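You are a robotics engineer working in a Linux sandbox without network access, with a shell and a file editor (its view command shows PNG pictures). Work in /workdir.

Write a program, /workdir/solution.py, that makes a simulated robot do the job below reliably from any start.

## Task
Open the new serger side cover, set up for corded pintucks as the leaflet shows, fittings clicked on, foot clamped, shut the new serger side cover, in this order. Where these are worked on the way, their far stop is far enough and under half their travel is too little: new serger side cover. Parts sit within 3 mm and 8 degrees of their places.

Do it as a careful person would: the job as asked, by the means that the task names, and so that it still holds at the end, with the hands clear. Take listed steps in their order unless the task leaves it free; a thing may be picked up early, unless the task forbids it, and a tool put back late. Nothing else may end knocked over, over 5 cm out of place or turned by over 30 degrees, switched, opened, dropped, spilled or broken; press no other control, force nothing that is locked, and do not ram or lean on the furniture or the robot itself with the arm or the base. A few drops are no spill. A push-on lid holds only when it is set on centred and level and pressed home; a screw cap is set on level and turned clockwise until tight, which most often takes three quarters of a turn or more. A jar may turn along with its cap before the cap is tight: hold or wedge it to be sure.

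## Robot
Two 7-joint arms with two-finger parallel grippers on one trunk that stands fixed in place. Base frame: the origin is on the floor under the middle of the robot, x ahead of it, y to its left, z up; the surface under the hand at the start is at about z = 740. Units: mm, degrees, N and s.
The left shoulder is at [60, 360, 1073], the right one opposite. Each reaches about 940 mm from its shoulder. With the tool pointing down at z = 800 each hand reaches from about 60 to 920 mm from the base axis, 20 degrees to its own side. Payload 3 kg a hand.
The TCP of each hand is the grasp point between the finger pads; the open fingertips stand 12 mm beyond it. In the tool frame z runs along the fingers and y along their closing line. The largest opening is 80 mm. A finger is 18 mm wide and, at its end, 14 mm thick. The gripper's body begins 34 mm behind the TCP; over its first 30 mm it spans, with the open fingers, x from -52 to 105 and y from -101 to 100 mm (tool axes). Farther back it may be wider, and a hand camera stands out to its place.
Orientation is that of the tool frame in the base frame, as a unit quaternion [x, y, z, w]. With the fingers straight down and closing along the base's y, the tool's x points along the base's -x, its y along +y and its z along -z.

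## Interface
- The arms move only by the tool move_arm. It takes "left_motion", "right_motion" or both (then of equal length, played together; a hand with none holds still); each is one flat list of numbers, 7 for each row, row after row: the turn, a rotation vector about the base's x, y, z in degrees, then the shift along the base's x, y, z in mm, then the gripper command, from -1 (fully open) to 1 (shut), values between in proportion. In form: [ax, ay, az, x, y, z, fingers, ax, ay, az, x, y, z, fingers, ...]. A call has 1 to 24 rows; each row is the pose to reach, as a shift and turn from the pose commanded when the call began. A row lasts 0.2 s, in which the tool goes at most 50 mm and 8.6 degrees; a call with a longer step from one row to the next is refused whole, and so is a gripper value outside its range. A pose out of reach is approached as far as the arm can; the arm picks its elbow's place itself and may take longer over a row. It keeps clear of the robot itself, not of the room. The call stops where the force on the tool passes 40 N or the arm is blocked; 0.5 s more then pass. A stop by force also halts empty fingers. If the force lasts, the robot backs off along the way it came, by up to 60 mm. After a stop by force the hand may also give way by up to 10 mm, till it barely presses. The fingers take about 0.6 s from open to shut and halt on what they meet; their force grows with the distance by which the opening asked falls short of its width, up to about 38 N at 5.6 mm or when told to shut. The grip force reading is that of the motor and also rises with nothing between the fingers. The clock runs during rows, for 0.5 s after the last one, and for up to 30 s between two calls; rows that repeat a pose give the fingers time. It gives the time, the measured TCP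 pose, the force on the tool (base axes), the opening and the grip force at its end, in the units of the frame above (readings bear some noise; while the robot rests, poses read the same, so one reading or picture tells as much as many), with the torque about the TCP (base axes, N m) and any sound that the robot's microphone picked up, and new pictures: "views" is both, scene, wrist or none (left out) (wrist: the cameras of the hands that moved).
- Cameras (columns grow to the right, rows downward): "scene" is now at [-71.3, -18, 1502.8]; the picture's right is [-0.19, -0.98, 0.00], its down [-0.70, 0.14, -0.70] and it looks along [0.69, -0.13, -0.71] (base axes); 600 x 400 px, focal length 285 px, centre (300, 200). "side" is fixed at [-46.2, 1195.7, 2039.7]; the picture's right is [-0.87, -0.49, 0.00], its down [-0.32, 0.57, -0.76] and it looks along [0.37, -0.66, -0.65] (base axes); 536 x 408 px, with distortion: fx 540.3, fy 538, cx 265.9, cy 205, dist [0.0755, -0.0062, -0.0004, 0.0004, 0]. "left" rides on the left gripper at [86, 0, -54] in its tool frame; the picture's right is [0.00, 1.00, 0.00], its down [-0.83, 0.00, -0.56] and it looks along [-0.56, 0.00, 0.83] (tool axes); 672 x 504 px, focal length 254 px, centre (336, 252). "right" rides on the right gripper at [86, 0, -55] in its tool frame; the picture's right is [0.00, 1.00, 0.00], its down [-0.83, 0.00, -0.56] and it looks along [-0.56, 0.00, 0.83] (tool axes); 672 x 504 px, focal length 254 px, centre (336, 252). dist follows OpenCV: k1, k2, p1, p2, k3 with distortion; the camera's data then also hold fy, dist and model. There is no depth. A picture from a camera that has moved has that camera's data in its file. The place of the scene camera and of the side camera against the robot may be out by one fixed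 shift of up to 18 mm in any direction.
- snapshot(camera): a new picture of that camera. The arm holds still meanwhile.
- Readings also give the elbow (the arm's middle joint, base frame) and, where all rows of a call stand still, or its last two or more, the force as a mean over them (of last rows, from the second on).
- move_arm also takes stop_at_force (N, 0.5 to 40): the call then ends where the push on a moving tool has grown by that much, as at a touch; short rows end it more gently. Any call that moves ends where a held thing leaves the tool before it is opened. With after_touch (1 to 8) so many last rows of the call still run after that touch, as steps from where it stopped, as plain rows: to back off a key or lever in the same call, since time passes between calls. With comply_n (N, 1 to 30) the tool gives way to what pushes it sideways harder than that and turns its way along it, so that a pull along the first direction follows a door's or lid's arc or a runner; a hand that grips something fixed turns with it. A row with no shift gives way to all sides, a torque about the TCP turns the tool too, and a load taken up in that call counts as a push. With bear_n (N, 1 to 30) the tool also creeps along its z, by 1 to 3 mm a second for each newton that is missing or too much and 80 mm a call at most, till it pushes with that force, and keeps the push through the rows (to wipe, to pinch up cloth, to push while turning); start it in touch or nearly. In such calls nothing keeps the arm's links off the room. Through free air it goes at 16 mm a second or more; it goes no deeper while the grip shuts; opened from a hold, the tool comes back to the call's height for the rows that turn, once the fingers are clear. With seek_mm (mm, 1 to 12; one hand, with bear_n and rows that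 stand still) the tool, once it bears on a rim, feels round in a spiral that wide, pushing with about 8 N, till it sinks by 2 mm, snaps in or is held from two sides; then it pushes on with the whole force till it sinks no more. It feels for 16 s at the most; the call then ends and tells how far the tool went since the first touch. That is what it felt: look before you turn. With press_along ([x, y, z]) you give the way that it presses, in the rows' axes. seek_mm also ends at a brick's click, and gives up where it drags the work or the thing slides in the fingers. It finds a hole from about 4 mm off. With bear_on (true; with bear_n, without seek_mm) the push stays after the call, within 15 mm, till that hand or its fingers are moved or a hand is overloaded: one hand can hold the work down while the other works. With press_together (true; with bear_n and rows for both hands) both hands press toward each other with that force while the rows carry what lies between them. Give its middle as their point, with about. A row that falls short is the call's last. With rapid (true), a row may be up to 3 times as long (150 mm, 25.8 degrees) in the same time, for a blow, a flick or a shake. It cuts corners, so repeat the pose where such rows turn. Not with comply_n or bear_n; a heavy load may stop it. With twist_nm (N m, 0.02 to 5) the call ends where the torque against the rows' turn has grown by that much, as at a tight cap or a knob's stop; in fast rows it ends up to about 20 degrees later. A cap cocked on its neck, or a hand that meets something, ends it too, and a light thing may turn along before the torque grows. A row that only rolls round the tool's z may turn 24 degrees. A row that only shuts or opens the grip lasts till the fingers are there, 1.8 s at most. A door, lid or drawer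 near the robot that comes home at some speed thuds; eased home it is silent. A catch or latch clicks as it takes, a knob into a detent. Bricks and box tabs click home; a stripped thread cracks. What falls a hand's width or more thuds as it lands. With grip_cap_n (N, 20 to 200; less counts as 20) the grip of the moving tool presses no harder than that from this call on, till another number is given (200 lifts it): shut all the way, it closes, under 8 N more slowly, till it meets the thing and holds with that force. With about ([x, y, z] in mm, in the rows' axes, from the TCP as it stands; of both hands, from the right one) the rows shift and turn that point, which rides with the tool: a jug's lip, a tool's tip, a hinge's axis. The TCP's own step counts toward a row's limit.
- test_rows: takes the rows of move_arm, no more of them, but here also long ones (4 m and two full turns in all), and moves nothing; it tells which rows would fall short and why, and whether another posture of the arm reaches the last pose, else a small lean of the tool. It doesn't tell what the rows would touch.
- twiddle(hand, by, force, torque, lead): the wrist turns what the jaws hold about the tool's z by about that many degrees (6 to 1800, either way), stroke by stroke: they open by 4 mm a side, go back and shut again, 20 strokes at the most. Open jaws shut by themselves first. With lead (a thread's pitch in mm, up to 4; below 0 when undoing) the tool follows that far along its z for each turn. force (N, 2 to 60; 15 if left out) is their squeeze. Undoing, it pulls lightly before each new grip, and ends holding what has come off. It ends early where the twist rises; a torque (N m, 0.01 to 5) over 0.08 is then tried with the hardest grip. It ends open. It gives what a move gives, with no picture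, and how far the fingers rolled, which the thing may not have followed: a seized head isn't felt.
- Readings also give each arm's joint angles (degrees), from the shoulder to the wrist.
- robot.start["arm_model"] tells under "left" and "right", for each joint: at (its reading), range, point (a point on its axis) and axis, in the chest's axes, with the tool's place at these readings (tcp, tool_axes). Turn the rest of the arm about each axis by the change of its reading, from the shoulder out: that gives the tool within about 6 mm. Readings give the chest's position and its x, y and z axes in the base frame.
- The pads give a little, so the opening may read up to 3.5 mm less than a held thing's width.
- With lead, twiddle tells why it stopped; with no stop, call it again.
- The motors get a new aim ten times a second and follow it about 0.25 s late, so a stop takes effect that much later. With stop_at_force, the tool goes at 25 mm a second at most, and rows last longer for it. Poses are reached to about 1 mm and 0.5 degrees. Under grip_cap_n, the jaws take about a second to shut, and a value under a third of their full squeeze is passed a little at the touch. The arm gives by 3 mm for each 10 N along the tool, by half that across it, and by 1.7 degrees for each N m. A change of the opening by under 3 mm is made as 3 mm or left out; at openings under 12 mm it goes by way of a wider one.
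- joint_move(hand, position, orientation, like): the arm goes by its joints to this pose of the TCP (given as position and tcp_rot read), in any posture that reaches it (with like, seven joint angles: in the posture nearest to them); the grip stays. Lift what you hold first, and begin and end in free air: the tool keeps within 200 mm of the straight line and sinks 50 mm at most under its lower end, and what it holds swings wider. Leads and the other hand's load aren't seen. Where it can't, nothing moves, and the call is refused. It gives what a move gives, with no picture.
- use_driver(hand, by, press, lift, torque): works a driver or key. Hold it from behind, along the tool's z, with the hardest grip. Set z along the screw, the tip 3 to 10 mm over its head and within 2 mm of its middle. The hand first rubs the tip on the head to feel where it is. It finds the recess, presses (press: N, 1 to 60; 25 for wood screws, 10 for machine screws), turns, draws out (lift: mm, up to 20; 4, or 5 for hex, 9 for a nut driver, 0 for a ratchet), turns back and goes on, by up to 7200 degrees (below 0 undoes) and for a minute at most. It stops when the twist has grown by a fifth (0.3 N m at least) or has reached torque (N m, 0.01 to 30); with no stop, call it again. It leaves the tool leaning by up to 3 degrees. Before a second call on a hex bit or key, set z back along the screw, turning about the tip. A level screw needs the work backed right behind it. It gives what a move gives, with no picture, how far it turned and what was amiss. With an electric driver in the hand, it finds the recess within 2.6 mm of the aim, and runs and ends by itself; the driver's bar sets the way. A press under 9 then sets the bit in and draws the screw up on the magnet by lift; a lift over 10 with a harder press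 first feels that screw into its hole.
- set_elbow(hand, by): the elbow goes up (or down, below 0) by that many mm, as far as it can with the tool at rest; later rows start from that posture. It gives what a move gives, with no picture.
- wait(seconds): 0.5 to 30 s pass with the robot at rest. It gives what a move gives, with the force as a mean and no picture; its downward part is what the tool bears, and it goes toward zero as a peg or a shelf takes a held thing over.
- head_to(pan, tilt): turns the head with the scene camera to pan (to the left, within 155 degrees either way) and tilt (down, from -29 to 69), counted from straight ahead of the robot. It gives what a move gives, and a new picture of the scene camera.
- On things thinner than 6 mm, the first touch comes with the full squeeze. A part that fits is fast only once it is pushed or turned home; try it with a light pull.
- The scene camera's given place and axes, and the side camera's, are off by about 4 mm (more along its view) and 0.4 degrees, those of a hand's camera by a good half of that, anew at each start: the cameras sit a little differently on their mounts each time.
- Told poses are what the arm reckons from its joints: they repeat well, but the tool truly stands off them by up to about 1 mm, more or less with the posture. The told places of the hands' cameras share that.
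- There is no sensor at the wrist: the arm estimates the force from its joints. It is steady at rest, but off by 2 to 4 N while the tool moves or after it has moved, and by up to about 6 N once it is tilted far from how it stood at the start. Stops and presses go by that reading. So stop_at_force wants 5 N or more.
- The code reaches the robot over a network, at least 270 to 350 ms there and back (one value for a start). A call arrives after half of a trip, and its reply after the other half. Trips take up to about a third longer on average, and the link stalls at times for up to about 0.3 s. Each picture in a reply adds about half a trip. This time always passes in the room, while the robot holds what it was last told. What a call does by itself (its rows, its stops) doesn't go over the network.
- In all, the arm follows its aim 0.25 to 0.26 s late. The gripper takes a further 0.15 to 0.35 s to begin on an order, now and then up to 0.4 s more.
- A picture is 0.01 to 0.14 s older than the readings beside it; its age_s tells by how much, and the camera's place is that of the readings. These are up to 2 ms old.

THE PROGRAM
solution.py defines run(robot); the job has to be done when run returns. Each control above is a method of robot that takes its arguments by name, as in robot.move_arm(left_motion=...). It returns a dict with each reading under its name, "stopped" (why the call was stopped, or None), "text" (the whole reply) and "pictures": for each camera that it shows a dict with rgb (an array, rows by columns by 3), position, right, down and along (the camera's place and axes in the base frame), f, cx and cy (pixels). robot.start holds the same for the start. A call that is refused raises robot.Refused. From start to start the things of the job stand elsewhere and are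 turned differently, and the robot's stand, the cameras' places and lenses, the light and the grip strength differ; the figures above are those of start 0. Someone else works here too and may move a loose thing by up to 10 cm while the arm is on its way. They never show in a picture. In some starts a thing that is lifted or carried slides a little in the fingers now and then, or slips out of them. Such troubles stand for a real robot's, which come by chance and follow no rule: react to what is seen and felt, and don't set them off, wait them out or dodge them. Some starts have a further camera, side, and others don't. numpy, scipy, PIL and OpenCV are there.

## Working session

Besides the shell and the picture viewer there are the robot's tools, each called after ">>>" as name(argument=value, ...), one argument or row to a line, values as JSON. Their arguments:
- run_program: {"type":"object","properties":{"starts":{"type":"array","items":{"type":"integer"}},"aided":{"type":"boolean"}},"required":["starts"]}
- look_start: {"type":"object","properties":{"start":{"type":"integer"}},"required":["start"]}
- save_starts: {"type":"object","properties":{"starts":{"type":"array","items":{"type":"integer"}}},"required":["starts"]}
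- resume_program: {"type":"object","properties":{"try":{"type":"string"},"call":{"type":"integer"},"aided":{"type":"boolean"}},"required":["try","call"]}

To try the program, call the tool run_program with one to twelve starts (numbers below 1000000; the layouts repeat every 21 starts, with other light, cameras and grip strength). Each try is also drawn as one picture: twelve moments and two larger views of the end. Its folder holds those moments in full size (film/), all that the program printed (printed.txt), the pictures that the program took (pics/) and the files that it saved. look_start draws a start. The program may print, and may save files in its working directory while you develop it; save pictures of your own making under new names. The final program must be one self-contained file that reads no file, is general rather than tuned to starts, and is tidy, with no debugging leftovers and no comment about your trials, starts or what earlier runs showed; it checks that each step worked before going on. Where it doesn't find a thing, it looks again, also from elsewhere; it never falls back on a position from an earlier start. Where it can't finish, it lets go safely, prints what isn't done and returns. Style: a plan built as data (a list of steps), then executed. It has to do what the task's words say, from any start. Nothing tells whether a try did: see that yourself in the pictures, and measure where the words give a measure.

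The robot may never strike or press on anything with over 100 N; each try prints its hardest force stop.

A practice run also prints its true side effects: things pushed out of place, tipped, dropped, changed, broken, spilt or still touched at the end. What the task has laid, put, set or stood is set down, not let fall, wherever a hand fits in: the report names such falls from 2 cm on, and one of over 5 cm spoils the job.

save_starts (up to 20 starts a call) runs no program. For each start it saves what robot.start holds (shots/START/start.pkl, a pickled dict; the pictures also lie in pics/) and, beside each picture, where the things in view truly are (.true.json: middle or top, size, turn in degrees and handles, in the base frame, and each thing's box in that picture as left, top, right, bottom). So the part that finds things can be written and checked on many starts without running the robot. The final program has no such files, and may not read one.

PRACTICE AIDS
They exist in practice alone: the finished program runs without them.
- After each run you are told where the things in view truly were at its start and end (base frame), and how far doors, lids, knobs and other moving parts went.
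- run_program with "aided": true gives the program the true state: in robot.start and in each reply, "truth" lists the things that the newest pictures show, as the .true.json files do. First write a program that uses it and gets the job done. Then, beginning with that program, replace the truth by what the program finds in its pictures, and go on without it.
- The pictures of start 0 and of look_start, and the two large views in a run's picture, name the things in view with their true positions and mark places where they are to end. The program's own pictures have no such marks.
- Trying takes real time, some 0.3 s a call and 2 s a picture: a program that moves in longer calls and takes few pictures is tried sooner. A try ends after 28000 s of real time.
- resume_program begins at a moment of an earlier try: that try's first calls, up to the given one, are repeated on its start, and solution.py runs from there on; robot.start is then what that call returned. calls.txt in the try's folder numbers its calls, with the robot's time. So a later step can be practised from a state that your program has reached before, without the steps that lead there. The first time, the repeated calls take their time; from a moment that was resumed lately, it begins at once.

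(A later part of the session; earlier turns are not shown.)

```bash
cd /workdir; cat src/f_fit.py src/f_mount.py src/g_parts.py
```

```text
# ---------------------------------------------------------------- fitting shapes to pictures

def depth_in(polygon, pixels):
    """How far inside a convex outline the pixels lie."""
    along = unit(np.roll(polygon, -1, 0) - polygon)
    return ((pixels[:, None] - polygon) * (along[:, ::-1] * (-1, 1))).sum(-1).min(1)


class Shape:
    """How a thing looks: convex pieces (colour, corners), the upper ones last, and straight edges.

    The colour "any" stands for an outline of either contrast; a piece without a colour only hides others.
    """

    def __init__(self, pieces=(), edges=()):
        self.pieces = [(colour, np.array(points, float)) for colour, points in pieces]
        self.edges = np.array(edges, float).reshape(-1, 2, 3)
        self.corners = np.vstack([points for _, points in self.pieces] or [self.edges[:, 0]])
        self.middle = (self.corners.min(0) + self.corners.max(0)) / 2
        self.tints = [(colour, points) for colour, points in self.pieces if colour not in (None, "any")]

    def outline(self, view, pose):
        """For each piece: its colour, points on the outline, and the way out in the picture."""
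        hulls = []
        eye = pose.local(view.pose.p)
        for colour, points in self.pieces if eye[2] > self.middle[2] else self.pieces[::-1]:
            pixels = view.project(pose.at(points))
            if pixels.min() < -5e3:
                return
            order = cv2.convexHull(np.float32(pixels), returnPoints=False)[:, 0]
            edge_on = np.ptp(points[:, 2]) == 0 and unit(eye - points[0])[2] < 0.2
            if len(order) > 2 and not edge_on:
                hulls.append((colour, points[order], pixels[order]))
        for k, (colour, points, _) in enumerate(hulls):
            if colour:
                spots, normals = self.along(view, pose, points, np.roll(points, -1, 0))
                pixels, free = view.project(pose.at(spots)), np.ones(len(spots), bool)
                for j, (other, _, polygon) in enumerate(hulls):
                    if j > k or j < k and other == colour:
                        free &= depth_in(polygon, pixels + normals) < -0.3
                yield colour, spots[free], normals[free]
        if len(self.edges):
            yield ("any", *self.along(view, pose, self.edges[:, 0], self.edges[:, 1]))

    @staticmethod
    def along(view, pose, a, b):
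        """Evenly spaced points on the lines from a to b, with the lines' normals in the picture."""
        runs = view.project(pose.at(b)) - view.project(pose.at(a))
        lengths = np.linalg.norm(runs, axis=1)
        lengths[lengths > 2000] = 0
        ends = np.cumsum(lengths)
        count = int(np.clip(ends[-1] / 2, 12, 240)) if ends[-1] > 6 else 0
        at = (np.arange(count) + 0.5) / max(count, 1) * ends[-1]
        line = np.searchsorted(ends, at)
        share = 1 - (ends[line] - at) / lengths[line]
        return a[line] + (b - a)[line] * share[:, None], unit(runs[line])[:, ::-1] * (1, -1)


def edges_near(view, colour, pixels, normals, reach):
    """How far along each normal the edge of a colour lies, and whether there is a clear one."""
    steps = np.arange(-reach - 2, reach + 2.1, 0.5)
    rgb = view.colours(pixels[:, None] + normals[:, None] * steps[:, None])
    if colour == "any":
        amount = rgb.mean(-1)
        drop = np.abs(amount[:, :-4] - amount[:, 4:]) / (amount.mean(1, keepdims=True) + 0.03)
    else:
        amount = strength(rgb, colour)
        drop = amount[:, :-4] - amount[:, 4:]
    steps, each = steps[2:-2], np.arange(len(pixels))
    peaks = np.where(drop >= ndimage.maximum_filter1d(drop, 3, axis=1), drop, 0)
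    best = 2 + np.argmax((np.minimum(peaks, 0.3 + 0.3 * peaks) * (1 - 0.4 * (steps / reach) ** 2))[:, 2:-2], 1)
    window = np.stack([drop[each, best + k] for k in range(-2, 3)], 1)
    weights = np.maximum(window - 0.6 * window[:, 2:3], 1e-6)
    clear = peaks[each, best] > 0.09
    if colour != "any":
        clear &= looks(rgb[each, best - 1], colour, 1.5)
    return steps[best] + weights @ np.arange(-1, 1.1, 0.5) / weights.sum(1), clear


def fit(views, shape, pose, leeway, axes=np.eye(3), reaches=(6, 3, 2, 1.5)):
    """Moves a shape onto its outline in the views.

    The leeway says how far it may shift along, and turn about, each of the axes. Returns the pose
    and, for each view that should show it, the share of the outline that was found.
    """
    leeway, start, x = vec(*leeway), pose, np.zeros(6)

    def moved(by):
        return Pose(start.p + axes @ (by * leeway)[:3], from_vector(axes @ (by * leeway)[3:]) @ start.R)
    for reach in reaches:
        pose, nudged = moved(x), [moved(x + 1e-3 * e) for e in np.eye(6)]
        slopes, offsets, shares = [np.empty((0, 6))], [np.empty(0)], []
        for view in views:
            found = shown = whole = 0
            for colour, spots, normals in shape.outline(view, pose):
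                pixels = view.project(pose.at(spots))
                seen = view.shows(pixels + 2 * normals) & view.shows(pixels - 2 * normals)
                whole += len(seen)
                if seen.any():
                    spots, normals, pixels = spots[seen], normals[seen], pixels[seen]
                    zoom = max(1.0, 0.55 * view.focal / view.pose.local(pose.at(spots))[:, 2].mean())
                    offset, clear = edges_near(view, colour, pixels, normals, reach * zoom)
                    slope = np.stack([((view.project(p.at(spots)) - pixels) * normals).sum(1) for p in nudged], 1)
                    slopes.append(slope[clear] * 1e3)
                    offsets.append(offset[clear])
                    found, shown = found + (clear & (np.abs(offset) < 1.2 * zoom)).sum(), shown + len(clear)
            if shown > 0.3 * whole:
                shares.append(found / shown)
        slope, offset, step = np.vstack(slopes), np.concatenate(offsets), np.zeros(6)
        for scale in (reach, reach / 2, reach / 4, reach / 4):
            weighted = slope.T / (1 + ((offset - slope @ step) / scale) ** 2)
            step = np.linalg.solve(weighted @ slope + np.eye(6), weighted @ offset - x)
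        x = x + step
    return moved(x), shares


def support(shares):
    """One figure for how well a fit held: other things may hide the shape in half of the views."""
    return float(np.mean(sorted(shares)[len(shares) // 2:])) if shares else 0.0


def best_fit(views, shape, starts, leeway, **options):
    """The best of the fits from several starts: (support, pose)."""
    pose, shares = max((fit(views, shape, start, leeway, **options) for start in starts),
                       key=lambda pair: sum(pair[1]) / (len(pair[1]) + 0.2))
    return support(shares), pose


def end_of_rod(view, top, end):
    """The pixel where a plain rod ends, going down it from a point toward and past the point where it should end."""
    a, b = view.project([top, end])
    line = a + np.arange(0, np.linalg.norm(b - a) + 40, 0.5)[:, None] * unit(b - a)
    line = line[view.shows(line)]
    strip = view.colours(line[:, None] + np.outer(np.arange(-2, 3), unit(b - a)[::-1] * (1, -1)))
    change = np.abs(strip[6:] - strip[:-6]).mean((1, 2))
    marked = np.flatnonzero(change > max(0.04, 3 * np.median(change[:60]))) if len(change) > 60 else []
    return line[3 + marked[0] + np.argmax(change[marked[0]:][:7])] if len(marked) else None


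def agreement(views, colour, points, places):
    """How well the views show a colour on a piece, and others round it, with the piece shifted to each of the places."""
    middle, radius = points.mean(0), np.linalg.norm((points - points.mean(0))[:, :2], axis=1).max()
    inner = middle + 0.6 * (points[::len(points) // 8 + 1] - middle)
    outer = rings((1.2 * radius + 4, points[:, 2].min()), count=6) + middle * (1, 1, 0)
    total, weights = np.zeros(len(places)), np.full(len(places), 0.25 * len(views))
    for view in views:
        seen = np.flatnonzero(view.shows(view.project(places + middle)))
        inside, outside = (view.tinted(colour, places[seen, None] + probes).mean(1) for probes in (inner, outer))
        total[seen] += inside - outside
        weights[seen] += 1
    return total / weights


def likely(views, shape, attitudes, places, count):
    """For those of the places where a shape's colours, or something new, show best: the likeliest poses there."""
    compared = [view for view in views if "new" in view.masks]
    signs = [(compared, "new", points) for colour, points in shape.pieces[:2] if colour and compared]
    signs += [(views, colour, points) for colour, points in shape.tints]
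    anchor = signs[0][2].mean(0)
    attitudes = [attitude.shifted(-attitude.at(anchor) * (1, 1, 0)) for attitude in attitudes]
    heights = attitudes[0].at(shape.corners)[:, 2]
    probes = places[:, None] + np.outer(np.linspace(heights.min(), heights.max(), 4), Z)
    places = places[sum(view.tinted(colour, probes).any(1) * 1 for some, colour, _ in signs for view in some) > (len(views) > 3)]
    scores = np.array([np.mean([agreement(some, colour, attitude.at(points), places) for some, colour, points in signs], 0)
                       for attitude in attitudes])
    groups, size = [], np.clip(np.ptp(shape.corners, axis=0).max() / 2, 22, 40)
    while len(groups) < count and scores.max(initial=0) > 0.04:
        near = np.linalg.norm(places - places[np.argmax(scores.max(0))], axis=1) < size
        tops = scores[:, near].max(1)
        groups.append([attitudes[k].shifted(np.average(places[near], 0, np.maximum(scores[k, near] - 0.6 * tops[k], 0)))
                       for k in np.argsort(-tops)[:12] if tops[k] > 0.3 * tops.max()])
        scores[:, near] = 0
    return groups


def unhidden(eye, point, solids, margin=0.0):
    return distances(solids, np.linspace(eye, point, 40)[:-1]).min() > margin


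def in_sight(view, point, solids, margin=0.0):
    """Whether a point is in the picture, with none of the solids before it."""
    return view.shows(view.project(point)) and unhidden(view.pose.p, point, solids, margin)


def search(views, shape, groups, leeway, solids):
    """The best fit of a shape from each group of poses: (support, pose), the best first."""
    found = []
    for poses in groups:
        middle = poses[0].at(shape.middle)
        near = sorted((view for view in views if in_sight(view, middle + 10 * Z, solids)),
                      key=lambda view: np.linalg.norm(view.pose.p - middle))[:6]
        found.append(best_fit(near, shape, poses, leeway, reaches=(8, 5, 3, 2, 1.5)))
        if len(poses) > 1 and any(np.linalg.norm(view.pose.p - middle) < 250 for view in near):
            pivot = shape.tints[0][1].mean(0)
            poses = [spun(pose, yaw, pose.at(pivot)) for pose in poses for yaw in (-10, 0, 10)]
            found.append(best_fit(near, shape, poses, leeway, reaches=(3, 2, 1.5, 1.5)))
    return sorted(found, key=lambda pair: -pair[0])


# ---------------------------------------------------------------- how the cameras sit on the hands

PAD_EDGES = np.array([[(9, 1, 8.8), (9, 8, 8.8)], [(9, 9.35, 7), (9, 9.35, -4)],
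                      [(7, 9.35, -5.15), (-7, 9.35, -5.15)], [(-9, 1, -5.85), (-9, 8, -5.85)]])


def matches(views):
    """Pixels that show the same spots, for each pair of views that share enough of them."""
    sift, matcher = cv2.SIFT_create(1500, contrastThreshold=0.015, enable_precise_upscale=True), cv2.BFMatcher()
    features, found = [], []
    for view in views:
        spots, codes = sift.detectAndCompute(cv2.cvtColor(view.raw, cv2.COLOR_RGB2GRAY), np.uint8(view.clear))
        if len(spots) > 8:
            features.append((view, np.array([spot.pt for spot in spots]), codes))
    for (a, spots_a, codes_a), (b, spots_b, codes_b) in itertools.combinations(features, 2):
        pairs = np.array([(best.queryIdx, best.trainIdx) for best, second in matcher.knnMatch(codes_a, codes_b, k=2)
                          if best.distance < 0.75 * second.distance], int).reshape(-1, 2)
        here, there = spots_a[pairs[:, 0]], spots_b[pairs[:, 1]]
        near = np.abs(passing(a, here, b, there)) < 4
        if near.sum() >= 6 and np.linalg.norm(a.pose.p - b.pose.p) > 25:
            found.append((a, here[near], b, there[near]))
    return found


def passing(a, here, b, there):
    """By how many pixels the rays of two views miss each other."""
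    base, rays_a, rays_b = b.pose.p - a.pose.p, a.rays(here), b.rays(there)
    spread = np.sum(np.cross(base, rays_a) ** 2 + np.cross(base, rays_b) ** 2, 1)
    return a.focal * np.cross(rays_a, rays_b) @ base / np.sqrt(spread + 1e-9)


def shift_by_fingers(hand, views):
    """Where the camera sits, going by the edges of the open fingers' pads in its views."""
    own = [view for view in views if view.hand is hand]
    still = copy.copy(own[0])
    still.raw, still.clear = np.uint8(np.median([view.raw for view in own], axis=0)), np.ones_like(still.clear)
    still.pose = HAND_CAMERA @ hand.correction
    pad = PAD_EDGES + (0, still.gap / 2, 0)
    seen, shares = fit([still], Shape(edges=np.vstack([pad, pad * (1, -1, 1)])), ORIGIN, (5, 5, 5, 0, 0, 0),
                       reaches=(8, 4, 2, 2))
    return hand.correction.p - seen.p @ HAND_CAMERA.R if support(shares) > 0.6 else None


def calibrate(hands, views):
    """Finds how each camera sits on its hand. Returns the matches that it went by."""
    found, shifts = matches(views), [None] * len(hands)

    def misses(x):
        for hand, shift, six in zip(hands, shifts, x.reshape(-1, 6)):
            hand.correction = Pose(six[:3] if shift is None else shift, from_vector(six[3:] / 10))
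        for view in views:
            view.pose = view.told @ view.hand.correction
        return np.concatenate([x * 0.1] + [passing(*match) for match in found])
    x = np.zeros(6 * len(hands))
    for _ in range(2):
        x = least_squares(misses, x, loss="cauchy", f_scale=0.3).x
        misses(x)
        shifts = [shift_by_fingers(hand, views) for hand in hands]
    misses(x)
    return found


# ---------------------------------------------------------------- the serger and its parts

BED, DECK, PIN_TOP, MAST_TOP = 855.0, 949.0, 1010.0, 1144.0
PINS = [(153.0, -186.7), (153.0, -258.8), (147.7, -335.0), (54.7, -339.8)]
MAST, BAR_DEPTH = (98.0, -278.8), 35.0
HINGE, COVER_TRAVEL = vec(0, 0, 758), 55.0
LEVER_PIVOT, LEVER_TRAVEL = vec(0.3, 36, 912), 50.0
SERGER_BODY = {
    "bed": Block((-130, -184, TABLE), (126, -58, BED)),
    "pillar": Block((-38, -308, TABLE), (173, -183, DECK)),
    "door handle": Block((-46, -300, 866), (-36, -284, 902)),
    "head": Block((-34, -308, 920), (75, 31, 1016), 38),
    "thread guides": Block((70, -308, 940), (83, -120, 998)),
    "face": Block((-34, -58, 903), (74, 31, 975), 6),
    "take-up": Block((-42, -56, 908), (-30, -24, 1005), 3),
    "needle housing": Block((-39, -80, 922), (-15, -59, 950)),
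    "needle": Block((-38, -80, 880), (25, -60, 925)),
    "slider": Block((-42, -126, 950), (-30, -102, 968)),
    "selector": Block((-44, -262, 955), (-30, -240, 975)),
    "dial": Block((-30, -329, 940), (14, -305, 984), 21),
    "feed lever": Block((-33, -331, 802), (1, -305, 815)),
    "handwheel": Block((50, -332, 786), (118, -305, 854), 33),
    "deck": Block((21, -364, 893), (191, -149, DECK)),
    "lever": Block((-30, 28, 886), (8, 44, 921)),
    "mast": Post((*MAST, DECK), MAST_TOP - DECK, 6.5),
    **{f"pin {k}": Post((*pin, DECK), PIN_TOP - DECK, 6.5, 3) for k, pin in enumerate(PINS)}}
COVER_BODY = {
    "cover wall": Block((-125, -8, -6), (126, 2, 96)),
    "cover top": Block((-129, -58, 88), (126, 2, 96)),
    "cover front": Block((-122, -58, 0), (-80, 0, 96)),
    "cover back": Block((116, -58, 0), (126, 0, 96)),
    "cover handle": Block((-51, 0, 79), (-9, 9, 87))}
BED_EDGES = [[(*a, BED), (*b, BED)] for a, b in [
    ((-129.9, -62), (-129.9, -170)), ((-115, -183.8), (-40, -183.8)), ((-35.1, -92), (-35.1, -178)),
    ((-80, -87), (-40, -87)), ((-82.7, -60), (-82.7, -85))]]
COVER_EDGES = [[(-129.9, -15, 97), (-129.9, -52, 97)], [(-115, 1.3, 97), (-45, 1.3, 97)]]
DECK_EDGES = [[(*a, DECK), (*b, DECK)] for a, b in [
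    ((190.8, -165), (190.8, -345)), ((40, -364.3), (175, -364.3)), ((100, -148.7), (175, -148.7))]]
LABEL = ("red", corners((-31.2, -92, 948.5), (-31.2, -61, 972)))
MAST_SHAPE = Shape([("any", rings((5, DECK), (5, 1108))), ("any", rings((6.5, 1108), (6.5, MAST_TOP)))])
UPRIGHTS = [("any", rings((6.3, DECK), (3, PIN_TOP)) + (*pin, 0)) for pin in PINS] + [
    (colour, points + (*MAST, 0)) for colour, points in MAST_SHAPE.pieces]
PLATE = Shape([("black", corners((-52, -84.1, BED), (-29, -81, BED)))], [[(*a, BED), (*b, BED)] for a, b in [
    ((-82.5, -60), (-82.5, -80)), ((-80, -87.1), (-38, -87.1)), ((-34.5, -92), (-34.5, -130)),
    ((-0.9, -90), (-0.9, -104)), ((-130, -62), (-130, -130))]])
SERGER = Shape([LABEL, *UPRIGHTS], BED_EDGES + DECK_EDGES + list(np.add(COVER_EDGES, HINGE)))


class Grasp(Pose):
    """The tool's pose in a part's frame, with the middle of its pads at a point; the fingers close to a gap."""

    def __init__(self, R, point, gap, cost=0.0):
        super().__init__(placed(R, vec(*point), PAD_MIDDLE).p, R)
        self.gap, self.opening, self.cost = gap, max(gap + 12, 26), cost

    def dip(self, pose, floor):
        """How far the open fingers reach under a floor, with the part at a pose."""
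        reach = self.opening / 2 + 14
        return max(0.0, floor - (pose @ self).at(corners((-9, -reach, -6), (9, reach, 12)))[:, 2].min())

    def altered(self, shift, cost):
        return Grasp(self.R, self.at(PAD_MIDDLE) + shift, self.gap, self.cost + cost)


def grasps_round(point, closing, gap, cost=0.0):
    """Grasps from all sides round a closing line."""
    across = {"x": turn(Z, 90), "y": np.eye(3), "z": turn(X, 90)}[closing]
    return [Grasp(across @ turn(Y, pitch) @ turn(Z, roll), point, gap, cost)
            for pitch in range(0, 360, 10) for roll in (0, 180)]


def grasps_across(*sections):
    """Grasps on a round part that lies, at (height, width) pairs; also with the hand leaning to either side."""
    return [Grasp(turn(Z, lean) @ grasp.R, (0, 0, height), gap, k + abs(lean) / 20)
            for k, (height, gap) in enumerate(sections) for lean in (0, -22, 22, -44, 44)
            for grasp in grasps_round((0, 0, height), "y", gap)]


def grasps_from_above(gap, *lows, at=(0, 0), azimuths=(0,), usual=0, step=10):
    """Grasps whose pads reach down to one of the heights; the first height and the usual tilt cost least."""
    return [Grasp(pointing(azimuth, tilt), (*at, low + 9 * np.abs(turn(Y, tilt)[2]).sum()), gap,
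                  0.04 * abs(tilt - usual) + 3 * k)
            for k, low in enumerate(lows) for azimuth in azimuths for tilt in range(60, -61, -step)]


def bar_grasps():
    """Grasps on the faces of the crossbar, from where the camera has the stem's tip in view, or nearly."""
    for grasp in (grasp for x in (-62, 62, 115) for grasp in grasps_round((x, 0, 174.3), "z", 8)):
        distance = (grasp @ HAND_CAMERA).local(174.3 * Z)[2]
        grasp.cost = 0.0 if distance > 143 else 3.0
        if distance > 110:
            yield grasp


class Kind:
    """A sort of part: how it looks, the room that it takes, and how it is gripped when it stands and when it lies.

    Its origin is in the middle of its underside. `falls` are the turns in which it can come to lie;
    let go at a lean of up to `steady`, it rocks back onto its underside.
    """

    def __init__(self, pieces, body, grasps=(), falls=(), fall_grasps=(), steady=0, is_round=True, heights=()):
        self.shape, self.body, self.grasps, self.fall_grasps = Shape(pieces), body, grasps, fall_grasps
        self.falls, self.steady, self.is_round, self.heights = falls, steady, is_round, (*heights, TABLE)
        self.balls = np.vstack([solid.balls() for solid in body])
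        self.size = np.linalg.norm(np.ptp(self.shape.corners, axis=0))

    def lowest(self, pose):
        return (pose.at(self.balls[:, :3])[:, 2] - self.balls[:, 3]).min()

    def resting(self, R, point):
        """Its pose when it is turned so, with its middle over a point and its lowest spot level with it."""
        pose = Pose(-R @ self.shape.middle * (1, 1, 0), R)
        return pose.shifted(point - self.lowest(pose) * Z)

    def any_yaw(self, R):
        """Whether it is the same at any yaw, when it is turned so."""
        return self.is_round and abs(R[2, 2]) > 0.98

    def attitudes(self, R, height):
        step = 360 if self.any_yaw(R) else 5 if self is BAR else 30
        return [self.resting(turn(Z, yaw) @ R, height * Z) for yaw in range(0, 360, step)]

    def leeway(self, pose):
        return (10, 10, 0, 0, 0, 0 if self.is_round else 15) if pose.upright else (10, 10, 2, 3, 3, 15)


def cone_kind(colour):
    return Kind([(colour, rings((27.7, 8), (18, 100), (16.5, 104))), (None, rings((12, 103), (12, 113))),
                 ("any", rings((5.8, 113.5)))],
                [Post((0, 0, 0), 103, 27.5, 17), Post((0, 0, 103), 9, 12)], grasps_from_above(39, 73, 82),
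                [turn(Y, 96)], grasps_across((88, 39), (55, 46), (24, 52)), 8)


HOLDER = Kind([("grey", rings((24.7, 0), (24.7, 4))), ("grey", rings((16, 4), (12.7, 44))), ("black", rings((7.2, 44.4)))],
              [Post((0, 0, 0), 4, 25), Post((0, 0, 4), 40, 16, 12.5)], grasps_from_above(27, 20, 30),
              [turn(Y, 107), turn(Y, 180)], grasps_across((30, 27), (2, 49)), 36)
REEL = Kind([("purple", rings((19, 3), (19, 33))), ("any", rings((21, 33), (21, 36))), ("black", rings((7, 36)))],
            [Post((0, 0, 0), 36, 21)], grasps_from_above(41, 20, 26),
            [turn(Y, 90)], grasps_across((28, 41), (8, 41)) + grasps_round((0, 0, 18), "z", 36, 2), 30)
CAP = Kind([("red", rings((17, 0), (17, 3))), ("red", rings((10, 3), (10, 12)))],
           [Post((0, 0, 0), 3, 17), Post((0, 0, 3), 9, 10)], grasps_from_above(19, 4.2),
           [turn(Y, 180)], grasps_round((0, 0, 1.5), "y", 33), 60)
FOOT = Kind([("any", np.vstack([corners((-9.3, -8, 0), (9.3, 16, 2.4)), corners((-9.3, -20.8, 5), (9.3, -20.8, 6.6))])),
             ("orange", corners((-8.5, 14.2, 4.9), (8.5, 20.1, 4.9)))],
            [Block((-9.3, -21, 0), (9.3, 21, 8))],
            grasps_from_above(18, -2, at=(0, -4.7), azimuths=(90, -90), usual=30, step=5),
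            [turn(Y, 180), turn(Y, 90), turn(Y, -90)], grasps_round((0, 6, 2), "x", 18) + grasps_round((0, 0, 4), "y", 41),
            55, False, (760.0,))
GUIDE = Kind([("orange", np.vstack([corners((-5, -5.7, 2), (15, 5.7, 2)), corners((-1, -5.7, 5.4), (8.5, 5.7, 5.4))])),
              ("orange", corners((-15, -6, 0), (15, 6, 2))),
              ("orange", rings((4.9, -4.3), (4.9, 4.3))[:, (0, 2, 1)] + (4, 0, 10.3))],
             [Block((-15, -6, 0), (15, 6, 3)), Block((-1, -5, 3), (9, 5, 15))],
             grasps_from_above(9, 2.8, at=(3.5, 0), azimuths=(0, 180), usual=30),
             [turn(Y, -143), turn(Y, 122), turn(X, 90), turn(X, -90)],
             grasps_round((3.5, 0, 6), "y", 9.5) + grasps_round((0, 0, 1), "x", 29), 40, False, (756.0,))
BAR = Kind([("any", corners((-88, -7, 170.5), (170, 7, 178))), ("any", rings((3, 0), (3, 170.5)))],
           [Post((0, 0, 0), 169, 3), Block((-89, -7, 170), (171, 21, 178))], list(bar_grasps()),
           [turn(X, 88.7), turn(X, -84)], list(bar_grasps()), is_round=False)
STEM = Shape([("any", rings((3, 0), (3, 90)))])
BAR_IN_STAND = Shape([*BAR.shape.pieces, (None, rings((12, -10), (12, 55)))])
STAND = Kind([("wood", corners((-50, -40, 10), (50, 40, 10))), ("any", rings((12, 10), (12, 65)))],
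             [Block((-50, -40, 0), (50, 40, 10)), Post((0, 0, 10), 55, 12)], is_round=False)


class Part:
    """A part, where it was last seen, and whether it is still to be fitted."""

    def __init__(self, name, kind):
        self.name, self.kind, self.pose, self.seen, self.loose = name, kind, None, None, True

    def unplace(self):
        self.seen, self.pose = self.middle(), None

    def located(self):
        if self.pose is None:
            raise Trouble(f"the {self.name} isn't to be seen")
        return self

    def middle(self):
        return self.pose.at(self.kind.shape.middle) if self.pose else self.seen

    def is_at(self, pose, tolerance):
        return self.located().pose.upright and np.linalg.norm(self.pose.p - pose.p) < tolerance

    def solids(self):
        return [solid.moved(self.pose) for solid in self.kind.body]
```

```bash
cd /workdir; cat src/h_bench.py src/i_stance.py
```

```text
# ---------------------------------------------------------------- what stands where

REACH = (vec(150, -1100), vec(1150, 900))
SURE = 0.62


def around(centre, radius, spacing):
    places = grid(centre[:2] - radius, centre[:2] + radius, spacing).reshape(-1, 3)
    return places[np.linalg.norm((places - centre)[:, :2], axis=1) <= radius]


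def crossings(found):
    """The points in the room that matched pixels show."""
    points = [np.empty((0, 3))]
    for a, here, b, there in found:
        rays_a, rays_b = a.rays(here), b.rays(there)
        across = np.cross(rays_a, rays_b)
        good = (np.abs(passing(a, here, b, there)) < 0.6) & (np.linalg.norm(across, axis=1) > 0.15)
        depths = np.sum(np.cross(b.pose.p - a.pose.p, rays_b) * across, 1) / (np.sum(across ** 2, 1) + 1e-9)
        points.append((a.pose.p + rays_a * depths[:, None])[good & (depths > 0)])
    return np.vstack(points)


def in_stand(bar):
    return bar.upright and bar.p[2] < TABLE + 25


def fit_in_stand(views, stand):
    """Fits the wooden stand, and then the thread bar in it, which leans a little toward its long arm: (support, pose)."""
    near = [stand.shifted(by) for by in (0 * Z, *rings((5, 0), (10, 0), count=5))]
    stands, stand = best_fit(views, STAND.shape, near, STAND.leeway(stand), reaches=(5, 3, 2, 1.5))
    score, pose = best_fit(views, BAR_IN_STAND, [stand @ Pose(10 * Z, turn(Y, 0.5))], (0.1, 0.1, 0.1, 0.1, 0.1, 3),
                           reaches=(6, 4, 3, 2, 2))
    return score * (stands > SURE), pose


def tees(points, count=6):
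    """The poses of the thread bar in which it best follows a cloud of points, from threes of them drawn at random."""
    if len(points) < 30:
        return []
    a, b, c = points[CHANCE.integers(len(points), size=(3, 20000))]
    along = unit(b - a + 1e-6)
    joints = a + along * np.sum((c - a) * along, 1, keepdims=True)
    stem, span, *arms = (np.linalg.norm(run, axis=1) for run in (joints - c, b - a, a - joints, b - joints))
    fitting = (stem > 50) & (stem < 180) & (span > 70) & (np.maximum(*arms) < 175)
    along, joints, up = along[fitting], joints[fitting], unit((joints - c)[fitting])
    probes = joints[:, None] + np.concatenate([along[:, None] * np.linspace(-85, 165, 18)[:, None],
                                               up[:, None] * np.linspace(-170, -15, 12)[:, None]], 1)
    scores = np.maximum(1 - cKDTree(points).query(probes, distance_upper_bound=10)[0] / 10, 0).mean(1)
    return [placed(np.c_[along[k], np.cross(up[k], along[k]), up[k]], joints[k], 174 * Z) for k in np.argsort(-scores)[:count]]


class Spot:
    """The poses in which a part rests or may rest somewhere, the things under it, and the lift that frees it.

    The offset is where it is let go, in its own frame at rest: a little higher or at a lean, where no hand fits in else.
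    """

    def __init__(self, poses, ground, rise, cost=0.0, offset=ORIGIN):
        self.poses, self.ground, self.rise, self.cost, self.offset = poses, ground, rise, cost, offset
        self.floor = {"bed": BED, "deck": DECK}.get(ground[0], TABLE) - 0.5

    def raised(self, by):
        return Spot(self.poses, self.ground, self.rise - by, 6 + by / 15, Pose(by * Z))

    def leaning(self, offset, cost):
        return Spot(self.poses, self.ground, self.rise, self.cost + cost, offset)


class Bench:
    """The serger, its parts and all else on the table, as last seen."""

    def __init__(self):
        kinds = {"guide": GUIDE, "foot": FOOT, "reel": REEL, "cap": CAP, "bar": BAR, "stand": STAND,
                 **{f"holder {k}": HOLDER for k in (1, 2, 3)},
                 **{f"{colour} cone": cone_kind(colour) for colour in ("orange", "yellow", "blue")}}
        self.parts = {name: Part(name, kind) for name, kind in kinds.items()}
        self.serger, self.plate, self.cover, self.clutter, self.bare = None, None, 0.0, [], None

    def cover_frame(self, angle):
        return self.serger @ Pose(HINGE, turn(X, -angle))

    def things(self):
        """The solids of everything, by name."""
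        things = {"table": [Block((*REACH[0], TABLE - 40), (*REACH[1], TABLE))], "clutter": self.clutter}
        if self.serger:
            things.update({name: [solid.moved(self.serger)] for name, solid in SERGER_BODY.items()})
            things.update({name: [solid.moved(self.cover_frame(self.cover))] for name, solid in COVER_BODY.items()})
        return {**things, **{name: part.solids() for name, part in self.parts.items() if part.pose}}

    def solids(self, *without):
        return [solid for name, solids in self.things().items() if name not in without for solid in solids]

    def named(self, *names):
        return [solid for name, solids in self.things().items() if name in names for solid in solids]

    def lacking(self, parts):
        other = copy.copy(self)
        other.parts = {name: part for name, part in self.parts.items() if part not in parts}
        return other

    def spot_of(self, part):
        pose, kind = part.located().pose, part.kind
        height, poses = kind.lowest(pose), all_round(pose, part.middle(), 5) if kind.any_yaw(pose.R) else [pose]
        if kind is BAR and pose.upright:
            return Spot(poses, ("stand", "table"), 75) if in_stand(pose) else Spot(poses, ("mast",), 0)
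        if height < BED - 10:
            return Spot(poses, ("table",), 160 if kind.is_round else 45)
        if height < DECK - 10:
            return Spot(poses, ("bed", "cover top"), 12)
        pins = [k for k, pin in enumerate(PINS) if np.linalg.norm(self.serger.local(pose.p)[:2] - pin) < 6]
        return Spot(poses, self.seat(pins[0], height).ground if pins else ("deck",), max(PIN_TOP + 10 - height, 20))

    def seat(self, pin, height):
        """The spot on one of the pins, over whatever is on it already."""
        pose = self.serger @ level(*PINS[pin], height)
        below = [name for name, part in self.parts.items()
                 if not part.loose and np.linalg.norm((part.pose.p - pose.p)[:2]) < 10]
        return Spot(all_round(pose, pose.p, 5), (f"pin {pin}", "deck", *below), PIN_TOP + 10 - height)

    def free_places(self, low, high, wanted, avoid=()):
        """Places on bare table between two corners, the free ones near the wanted one first."""
        places = grid(low, high, 20).reshape(-1, 3) + TABLE * Z
        points = self.serger.at(places)
        bare = ndimage.map_coordinates(self.bare, (points[:, :2] - REACH[0]).T / 10, order=1)
        room = distances([*self.solids("table"), *avoid], points + 30 * Z, 110.0)
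        scores = np.minimum(3 * bare, room) - 0.1 * np.linalg.norm(places[:, :2] - wanted, axis=1)
        return points[np.argsort(-scores)][:12]

    def find_serger(self, views):
        """From its red label, with its front turned any way toward the robot."""
        label, rough = Shape([LABEL]), Shape([LABEL], SERGER.edges)
        for pose, in likely(views, label, [level(0, 0, 0)], grid(*REACH, 5).reshape(-1, 3), 8):
            starts = [spun(pose, yaw, pose.at(label.middle)) for yaw in range(-72, 73, 8)]
            _, pose = best_fit(views, rough, starts, (10, 10, 0, 0, 0, 5), reaches=(10, 6, 3))
            pose, shares = fit(views, SERGER, pose, (5, 5, 0, 0, 0, 2))
            if support(shares) > SURE:
                self.serger = pose
                return
        raise Trouble("the serger isn't to be seen")

    def sightings(self, kind, views, places, turns, heights, count=6):
        """Where a kind of part seems to rest over the places, in these turns: (support, pose), the best first."""
        found, machine = [], self.named(*SERGER_BODY, *COVER_BODY)
        for R, height in itertools.product(turns, heights):
            ledges = self.named("deck") if height > BED else self.named("bed", "cover top")
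            raised = distances(ledges, places + (np.clip(height, BED, DECK) - 4) * Z) < 0
            attitudes = kind.attitudes(R, height)
            groups = likely(views, kind.shape, attitudes, places[raised == (height >= BED)], count)
            found += search(views, kind.shape, groups, kind.leeway(attitudes[0]), machine)
        return sorted(found, key=lambda pair: -pair[0] - 0.04 * pair[1].upright)

    def candidates(self, part, views, places, fallen=False):
        """The poses in which a part seems to rest over the places, where no other one is; the likeliest first."""
        kind, upright = part.kind, [np.eye(3)]
        if kind is BAR:
            stands = self.sightings(STAND, views, places, upright, [TABLE], 10)[:4]
            found = [self.refit(part, views, stand @ level(0, 0, 10, yaw)) for _, stand in stands for yaw in (0, 180)]
            found += self.stray_bars(views, places) if fallen else []
        else:
            found = self.sightings(kind, views, places, upright, kind.heights)
            if fallen:
                found += self.sightings(kind, views, places, kind.falls, [TABLE], 4)
                found += self.sightings(kind, views, places, upright + kind.falls, [BED, DECK], 2)
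                found += [self.refit(part, views, self.serger @ level(*pin, height)) for pin, height in self.seats(kind)]
        if part.pose:
            found.append(self.refit(part, views, part.pose))
        others = [other.middle() for other in self.parts.values() if other.pose and other is not part and other.kind is not STAND]
        centre, poses = places.mean(0), []
        for score, pose in sorted(found, key=lambda pair: 3e-4 * np.linalg.norm((pair[1].p - centre)[:2]) * fallen -
                                  pair[0] - 0.04 * pair[1].upright):
            middle = pose.at(kind.shape.middle)
            if score > SURE and all(np.linalg.norm(middle - other) > 20 for other in others):
                poses.append(pose)
                others.append(middle)
        return poses

    def find(self, part, views, places, fallen=False):
        poses = self.candidates(part, views, places, fallen)
        if poses:
            self.note(part, poses[0])
        return bool(poses)

    def note(self, part, pose):
        part.pose = pose
        if part.kind is BAR and in_stand(pose):
            self.parts["stand"].pose = level(*pose.p[:2], TABLE, pose.yaw)

    @staticmethod
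    def seats(kind):
        """The pins that a kind of part goes on, and how high it sits there."""
        if kind in (REEL, CAP):
            return [(PINS[3], DECK + 36 * (kind is CAP))]
        return [(pin, DECK + 4 * (kind is not HOLDER)) for pin in PINS[:3] if kind.is_round]

    def stray_bars(self, views, places):
        """Where the thread bar seems to be: in the mast, or anywhere among what is new in the views."""
        in_mast = [self.serger @ level(*MAST, MAST_TOP - BAR_DEPTH, yaw) for yaw in range(0, 360, 10)]
        found = [best_fit(views, BAR.shape, in_mast, (0.5, 0.5, 1, 0.5, 0.5, 5), reaches=(8, 4, 2, 2))]
        for pose in tees(self.novelties(views, places)):
            near = [view for view in views if view.shows(view.project(pose.at(150 * Z)))]
            found.append(best_fit(near, BAR.shape, [pose], (5, 5, 5, 3, 3, 3), reaches=(6, 4, 3, 2, 1.5)))
        return found

    def novelties(self, views, places):
        """Points over the places that several views show as new, apart from the things that are known."""
        cells = (places[:, None] + np.arange(TABLE + 4, MAST_TOP + 100, 5)[:, None] * Z).reshape(-1, 3)
        votes, known = np.zeros(len(cells), np.int8), self.named(*self.parts, *COVER_BODY)
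        for view in (view for view in views if "new" in view.masks):
            votes += view.shows(view.project(cells), view.masks["new"] & ~view.covered_by(known))
        return cells[votes >= 4][distances(self.solids("table", "clutter"), cells[votes >= 4]) > 0]

    def floor_at(self, point):
        """How high the top is that lies under a point."""
        return next((top for top, names in ((DECK, ["deck"]), (BED, ["bed", "cover top"]))
                     if point[2] > top and distances(self.named(*names), vec(*point[:2], top - 4)) < 0), TABLE)

    def find_all(self, views):
        """Finds the serger, and then the parts as they stand at first: the foot is near the guide."""
        self.find_serger(views)
        guide = self.parts["guide"]
        for part in self.parts.values():
            areas = [(self.serger.at((0, -200, 0)), radius, 5) for radius in (560, 800)]
            if part.kind is FOOT:
                areas = [(guide.pose.p, radius, 2.5) for radius in (80, 180) if guide.pose]
            if part.kind is not STAND:
                any(self.find(part, views, around(*area)) for area in areas)

    def lies_open(self, part, view):
        """Whether a view should show the part, if it is still where it was."""
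        points = part.pose.at(part.kind.shape.corners)
        return (view.shows(view.project(points)).mean() > 0.85 and np.linalg.norm(view.pose.p - part.pose.p) < 450 and
                in_sight(view, points.mean(0), self.solids(part.name, "table", "stand", "clutter"), 6))

    @staticmethod
    def refit(part, views, pose, reaches=(12, 6, 3, 2, 2)):
        if part.kind is BAR and in_stand(pose):
            return fit_in_stand(views, level(*pose.p[:2], TABLE, pose.yaw))
        leeway = (0.5, 0.5, 1, 0.5, 0.5, 5) if part.kind is BAR and pose.upright else part.kind.leeway(pose)
        return best_fit(views, part.kind.shape, [pose], leeway, reaches=reaches)

    def measure(self, part, views, reaches=(12, 6, 3, 2, 2), least=SURE):
        """Fits a part anew where it was last seen. False if it isn't there."""
        score, pose = self.refit(part, views, part.pose, reaches)
        if score > least:
            self.note(part, pose)
        return score > least

    def review(self, view):
        """Follows up the loose parts that a view no longer shows in their places. Returns their names."""
        moved = []
        for part in self.parts.values():
            if part.loose and part.pose and part.kind.is_round and self.lies_open(part, view):
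                before, (colour, points) = part.pose, part.kind.shape.pieces[0]
                if view.tinted(colour, before.at(0.8 * points + 0.2 * points.mean(0))).mean() < 0.45:
                    if not (self.measure(part, [view]) or self.find(part, [view], around(before.p, 130, 4))):
                        part.unplace()
                    if part.pose and np.linalg.norm(part.pose.p - before.p) < 6:
                        part.pose = before
                    else:
                        moved.append(part.name)
        return moved

    def find_plate(self, view):
        """Notes the serger's frame as one close view of the needle plate shows it."""
        frame, shares = fit([view], PLATE, self.serger, (2, 2, 1, 0, 0, 0.5), reaches=(5, 3, 2, 1.5))
        self.plate = frame if support(shares) > SURE else self.serger

    def map_clutter(self, views, found):
        """Maps what else stands on the table: by where no bare top is seen, and by matched pixels."""
        cells, known = grid(*REACH, 10), self.solids("table", "clutter")
        levels = TABLE + np.arange(0, 230, 12.0)
        points = cells[:, :, None] + levels[:, None] * Z
        bare, filled = np.zeros((2, *points.shape[:-1]))
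        for view in views:
            free, rgb = view.clear & ~view.covered_by(known), view.raw / view.white
            plain = (rgb.min(-1) > 0.45) & (np.ptp(rgb, axis=-1) < 0.2 * rgb.max(-1))
            pixels = view.project(points)
            bare += view.shows(pixels, plain & free)
            filled += view.shows(pixels, ~plain & free)
        table = ndimage.binary_opening((bare[..., 0] >= 2) & (bare[..., 0] > 2 * filled[..., 0]), iterations=2)
        hidden = bare[..., 0] + filled[..., 0] < 2
        top = ndimage.binary_fill_holes(ndimage.binary_closing(table | hidden, iterations=4))
        stacked = np.cumprod((filled >= 2) & (filled > 2.5 * bare), -1).sum(-1) * ndimage.binary_erosion(top)
        heights = ndimage.grey_dilation(np.where(stacked > 3, TABLE + 12.0 * stacked, 0), 3)
        spots = crossings(found)
        spots = spots[(spots[:, 2] > TABLE + 25) & (spots[:, 2] < MAST_TOP) &
                      ((spots[:, :2] > REACH[0]) & (spots[:, :2] < REACH[1])).all(1)]
        spots = spots[distances(known, spots) > 20]
        spots = spots[cKDTree(spots).query_ball_point(spots, 30, return_length=True) >= 6]
        printed = np.zeros_like(heights)
        np.maximum.at(printed, tuple(np.int32((spots[:, :2] - REACH[0]) / 10 + 0.5).T), spots[:, 2] + 25)
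        disc = np.linalg.norm(grid((-3, -3), (3, 3), 1), axis=-1) < 3.3
        beside_known = distances(known, cells + (TABLE + 20) * Z, 60.0) < 50
        heights = np.maximum(heights * ~beside_known, ndimage.grey_dilation(printed, footprint=disc))
        self.clutter, self.bare = [Relief(cells, heights)], ndimage.distance_transform_edt(table, 10)


# ---------------------------------------------------------------- choosing how to carry a part

ROOMY, GOOD, TIGHT = 12.0, 6.0, 1.0
BED_CORNER = (-102, -156, BED)
Stance = collections.namedtuple("Stance", "score hand spot grasp place pose loaded empty")
Stance.__doc__ = """A hand at a spot: the part's place, the tool's pose, and its shifts from there with and without the part."""
Leg = collections.namedtuple("Leg", "merit part take leave")
NO_LEG = Leg(-np.inf, None, None, None)


class Chooser:
    """Finds the roomiest way to carry a part, as the bench stands now. With a whim, it may choose another."""

    def __init__(self, bench, hands, whim=0.0):
        self.bench, self.hands, self.whim = bench, hands, whim
        self.solids, self.named = functools.cache(bench.solids), functools.cache(bench.named)
        for method in (self.grasps, self.stance, self.ways_off, self.table_places):
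            setattr(self, method.__name__, functools.cache(method))

    def grasps(self, part, spot):
        """The grasps that suit a part as it rests, with the fingers no lower than the floor."""
        pose = spot.poses[0]
        return [grasp.altered(dip * pose.R[2], self.whim * CHANCE.random())
                for grasp in (part.kind.grasps if pose.upright else part.kind.fall_grasps)
                if (dip := grasp.dip(pose, spot.floor)) < 13]

    def ways_off(self, part, spot):
        """Rows of shifts that free a part, the plainest first: straight up, or first aside along the table."""
        if spot.ground != ("table",):
            return [[spot.rise * Z]]
        balls, solids = carried(part.kind.balls, spot.poses[0]), self.solids(part.name, *spot.ground)
        ways = []
        for aside in [0 * Z, *rings((20, 4), (45, 4), (80, 4), (130, 4), count=12)]:
            way = [aside, aside + spot.rise * Z][not aside.any():]
            room = clearance(solids, swept(balls, shifts_along(way)), ROOMY)
            if room.min() > min(room[0], GOOD) - 1:
                ways.append((min(room[-3:].min(), GOOD) - 0.03 * np.linalg.norm(aside), way))
        return [way for _, way in sorted(ways, key=lambda pair: -pair[0])]

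    @staticmethod
    def ways_clear(part, tool, opening, up):
        """The ways, up or back, by which the open hand gets clear of a part, each with the room for its palm."""
        for way in (55 * up, -55 * tool.R[:, 2]):
            bodies = swept(carried(hand_balls(opening), tool), shifts_along([way]))
            if clearance(part.kind.body, bodies).min() > 0.5:
                yield 2 * clearance(part.kind.body, bodies[:, :len(PALM)]).min(), way

    def stance(self, hand, part, spot, grasp):
        """The roomiest stance that an arm can take at a spot with a grasp, or None."""
        up, drop = spot.poses[0].R[2], grasp.dip(spot.poses[0] @ spot.offset, spot.floor)
        tool = (spot.offset @ grasp).shifted(drop * up)
        places = sorted((place for place in spot.poses if hand.chain.spare(place @ tool) > 2),
                        key=lambda place: abs(wrapped(heading(place.R @ tool.R[:, 1]) - 90 - hand.middle)))
        if not places or drop > 10:
            return None
        solids, ground = self.solids(part.name, *spot.ground), self.named(*spot.ground)
        own, poses = hand_balls(grasp.opening), [place @ tool for place in places]
        bodies = np.array([carried(own, pose) for pose in poses])
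        bounds = np.min([clearance(solids, bodies, ROOMY), 2 * clearance(ground, bodies[:, :len(PALM)], ROOMY),
                         [hand.chain.spare(pose) for pose in poses]], axis=0) - drop / 3
        best, least = None, TIGHT
        outs = list(self.ways_clear(part, tool, grasp.opening, up)) if bounds.max() > least else []
        for k in np.argsort(-bounds.round(), kind="stable") if outs else ():
            if bounds[k] < least + 0.5:
                break

            def roomiest(ways):
                found = (0.0, None)
                for limit, way in ways:
                    room = min(clearance(solids, swept(bodies[k], shifts_along(way)), ROOMY).min(), limit, bounds[k],
                               hand.chain.spare(poses[k].shifted(way[-1])))
                    found = (room, way) if room > found[0] else found
                    if room > bounds[k] - 2:
                        break
                return found
            score, empty = roomiest((limit, [places[k].R @ way]) for limit, way in outs)
            if score > least:
                score, loaded = roomiest((score, way) for n, way in enumerate(self.ways_off(part, spot))
                                         if n < 4 or unit(way[0])[:2] @ poses[k].R[:2, 2] < -0.9 * math.hypot(*poses[k].R[:2, 2]))
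            if score > least:
                score = min(score, hand.arm_room(solids + ground, [poses[k].shifted(by) for by in (*empty, 0 * Z, *loaded)]))
            if score > least:
                best, least = Stance(score, hand, spot, grasp, places[k], poses[k], loaded, empty[0]), score
        return best

    def leg(self, part, source, spots_for, least=-np.inf):
        """The best single carry from the source to one of the spots that a function gives for each grasp."""
        enough = ROOMY - 1 if part.kind.is_round and source.poses[0].upright else GOOD
        best, options = NO_LEG._replace(merit=least), []
        for hand in self.hands:
            across = abs(source.poses[0].p[1] - hand.home.p[1])
            options += [(grasp.cost + spot.cost + max(0.0, across - 500) / 100, across, hand, grasp, spot)
                        for grasp in self.grasps(part, source) for spot in spots_for(grasp)]
        for cost, _, hand, grasp, spot in sorted(options, key=lambda option: option[:2]):
            if best.merit >= enough - cost:
                break
            take = self.stance(hand, part, source, grasp)
            leave = take and take.score - cost > best.merit and self.stance(hand, part, spot, grasp)
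            if leave and leave.score - cost > best.merit:
                best = Leg(min(take.score, leave.score) - cost, part, take, leave)
        return best if best.part else NO_LEG

    def table_places(self, part):
        """Free places on the table beside the serger, on the part's side but away from it."""
        away = [Post(part.middle() - 100 * Z, 200, 60)]
        if self.bench.serger.local(part.middle())[1] > -100:
            return self.bench.free_places((-260, 120), (260, 420), (-60, 220), away)
        return self.bench.free_places((-320, -700), (260, -200), (-80, -470), away)

    def stops(self, part, R, step=15):
        """Spots where a part can be put down on its way, turned so: on the bed's corner and on the table."""
        kind, stops = part.kind, []
        for point, ground in [(self.bench.serger.at(BED_CORNER), "bed")] * (kind is not BAR) + [
                (place, "table") for place in self.table_places(part)[:1]]:
            poses = all_round(kind.resting(R, point), point, step)
            rooms = clearance(self.solids(part.name, ground), [carried(kind.balls, pose) for pose in poses])
            if rooms.max() > GOOD and np.linalg.norm(part.middle() - point) > 60:
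                stops.append(Spot([pose for pose, room in zip(poses, rooms) if room > GOOD], (ground,), 25))
        return stops

    def way_stops(self, part):
        """Stops that leave a part standing or lying as it is; one for each yaw, where that matters."""
        for R in [np.eye(3)] if part.pose.upright and part.kind is not BAR else part.kind.falls:
            if part.kind.any_yaw(R):
                yield from self.stops(part, R)
            else:
                yield from (Spot([pose], stop.ground, stop.rise) for stop in self.stops(part, R, 45) for pose in stop.poses)

    def direct(self, part, source, targets, least):
        """The best single carry to a target or, for a fallen part, to where it stands again."""
        if source.poses[0].upright or part.kind is BAR:
            return self.leg(part, source, lambda grasp: targets, least)
        stops = self.stops(part, np.eye(3))

        def leaning(grasp):
            axis, tilt = unit(np.cross(Z, grasp.R[:, 2]) + 1e-6 * grasp.R[:, 1]), math.degrees(math.acos(-grasp.R[2, 2]))
            for lean in {0, *(vec(0.4, 0.7, 1) * part.kind.steady // 10 * 10)}:
                if tilt - lean < 105:
                    cost = 4 * lean / part.kind.steady + max(0, tilt - lean - 65) / 12
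                    yield from (stop.leaning(part.kind.resting(turn(axis, lean), 0 * Z), cost) for stop in stops)
        return self.leg(part, source, leaning, least)

    def first_leg(self, parts, targets):
        """The first leg of the best way to bring one of the parts on, directly or by way of a stop."""
        sources, best = {part: self.bench.spot_of(part) for part in parts}, NO_LEG
        for part, source in sources.items():
            best = max(best, self.direct(part, source, targets, best.merit), key=lambda leg: leg.merit)
        for part, source in sources.items():
            for stop in self.way_stops(part) if source.rise else ():
                if best.merit >= GOOD - 2 - 3 * (not part.pose.upright):
                    return best
                leg = self.leg(part, source, lambda grasp: [stop], best.merit + 2)
                if leg.part and (onward := self.direct(part, stop, targets, best.merit + 2)).part:
                    best = leg._replace(merit=min(leg.merit, onward.merit) - 1.5)
        return best

    def next_leg(self, parts, targets):
        """The next carry on the way of one of the parts to a target; it may be that of a neighbour, to make room."""
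        parts = [part for part in parts if part.located().pose.upright] or parts[:1]
        leg = self.first_leg(parts, targets)
        room, part = leg.take.score if leg.part else 0.0, leg.part or parts[0]
        neighbours = sorted((other for other in self.bench.parts.values() if other.loose and other.kind.is_round and
                             other.pose and other not in parts and np.linalg.norm(other.middle() - part.middle()) < 250),
                            key=lambda other: np.linalg.norm(other.middle() - part.middle()))[:4]
        for group in [[other] for other in neighbours] + [neighbours] if room < GOOD / 2 and neighbours else ():
            freed = Chooser(self.bench.lacking(group), self.hands).first_leg(parts, targets)
            for other in group if freed.part and freed.take.score > room + 2 else ():
                aside = self.aside(other, part)
                if aside.merit > 0:
                    return aside
        if leg.part is None:
            raise Trouble(f"no hand can bring the {part.name} to its place")
        return leg

    def aside(self, part, other):
        """The best carry of a part to a free place on the table, away from another one."""
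        places = self.bench.free_places((-320, -700), (260, -200), (-80, -470), [Post(other.pose.p, 100, 130)])[:4]
        spots = [Spot(all_round(part.kind.resting(part.pose.R, place), place, 15), ("table",), 160) for place in places]
        return self.leg(part, self.bench.spot_of(part), lambda grasp: spots)

    def way_down(self, hand, part, grasp):
        """A stance in which a hand can put down what it holds: standing, or else lying."""
        for R in [np.eye(3)] * (part.kind is not BAR) + part.kind.falls:
            for stop in self.stops(part, R)[::-1]:
                if leave := self.stance(hand, part, stop, grasp):
                    return leave
        raise Trouble(f"there is no place to put the {part.name} down")
```

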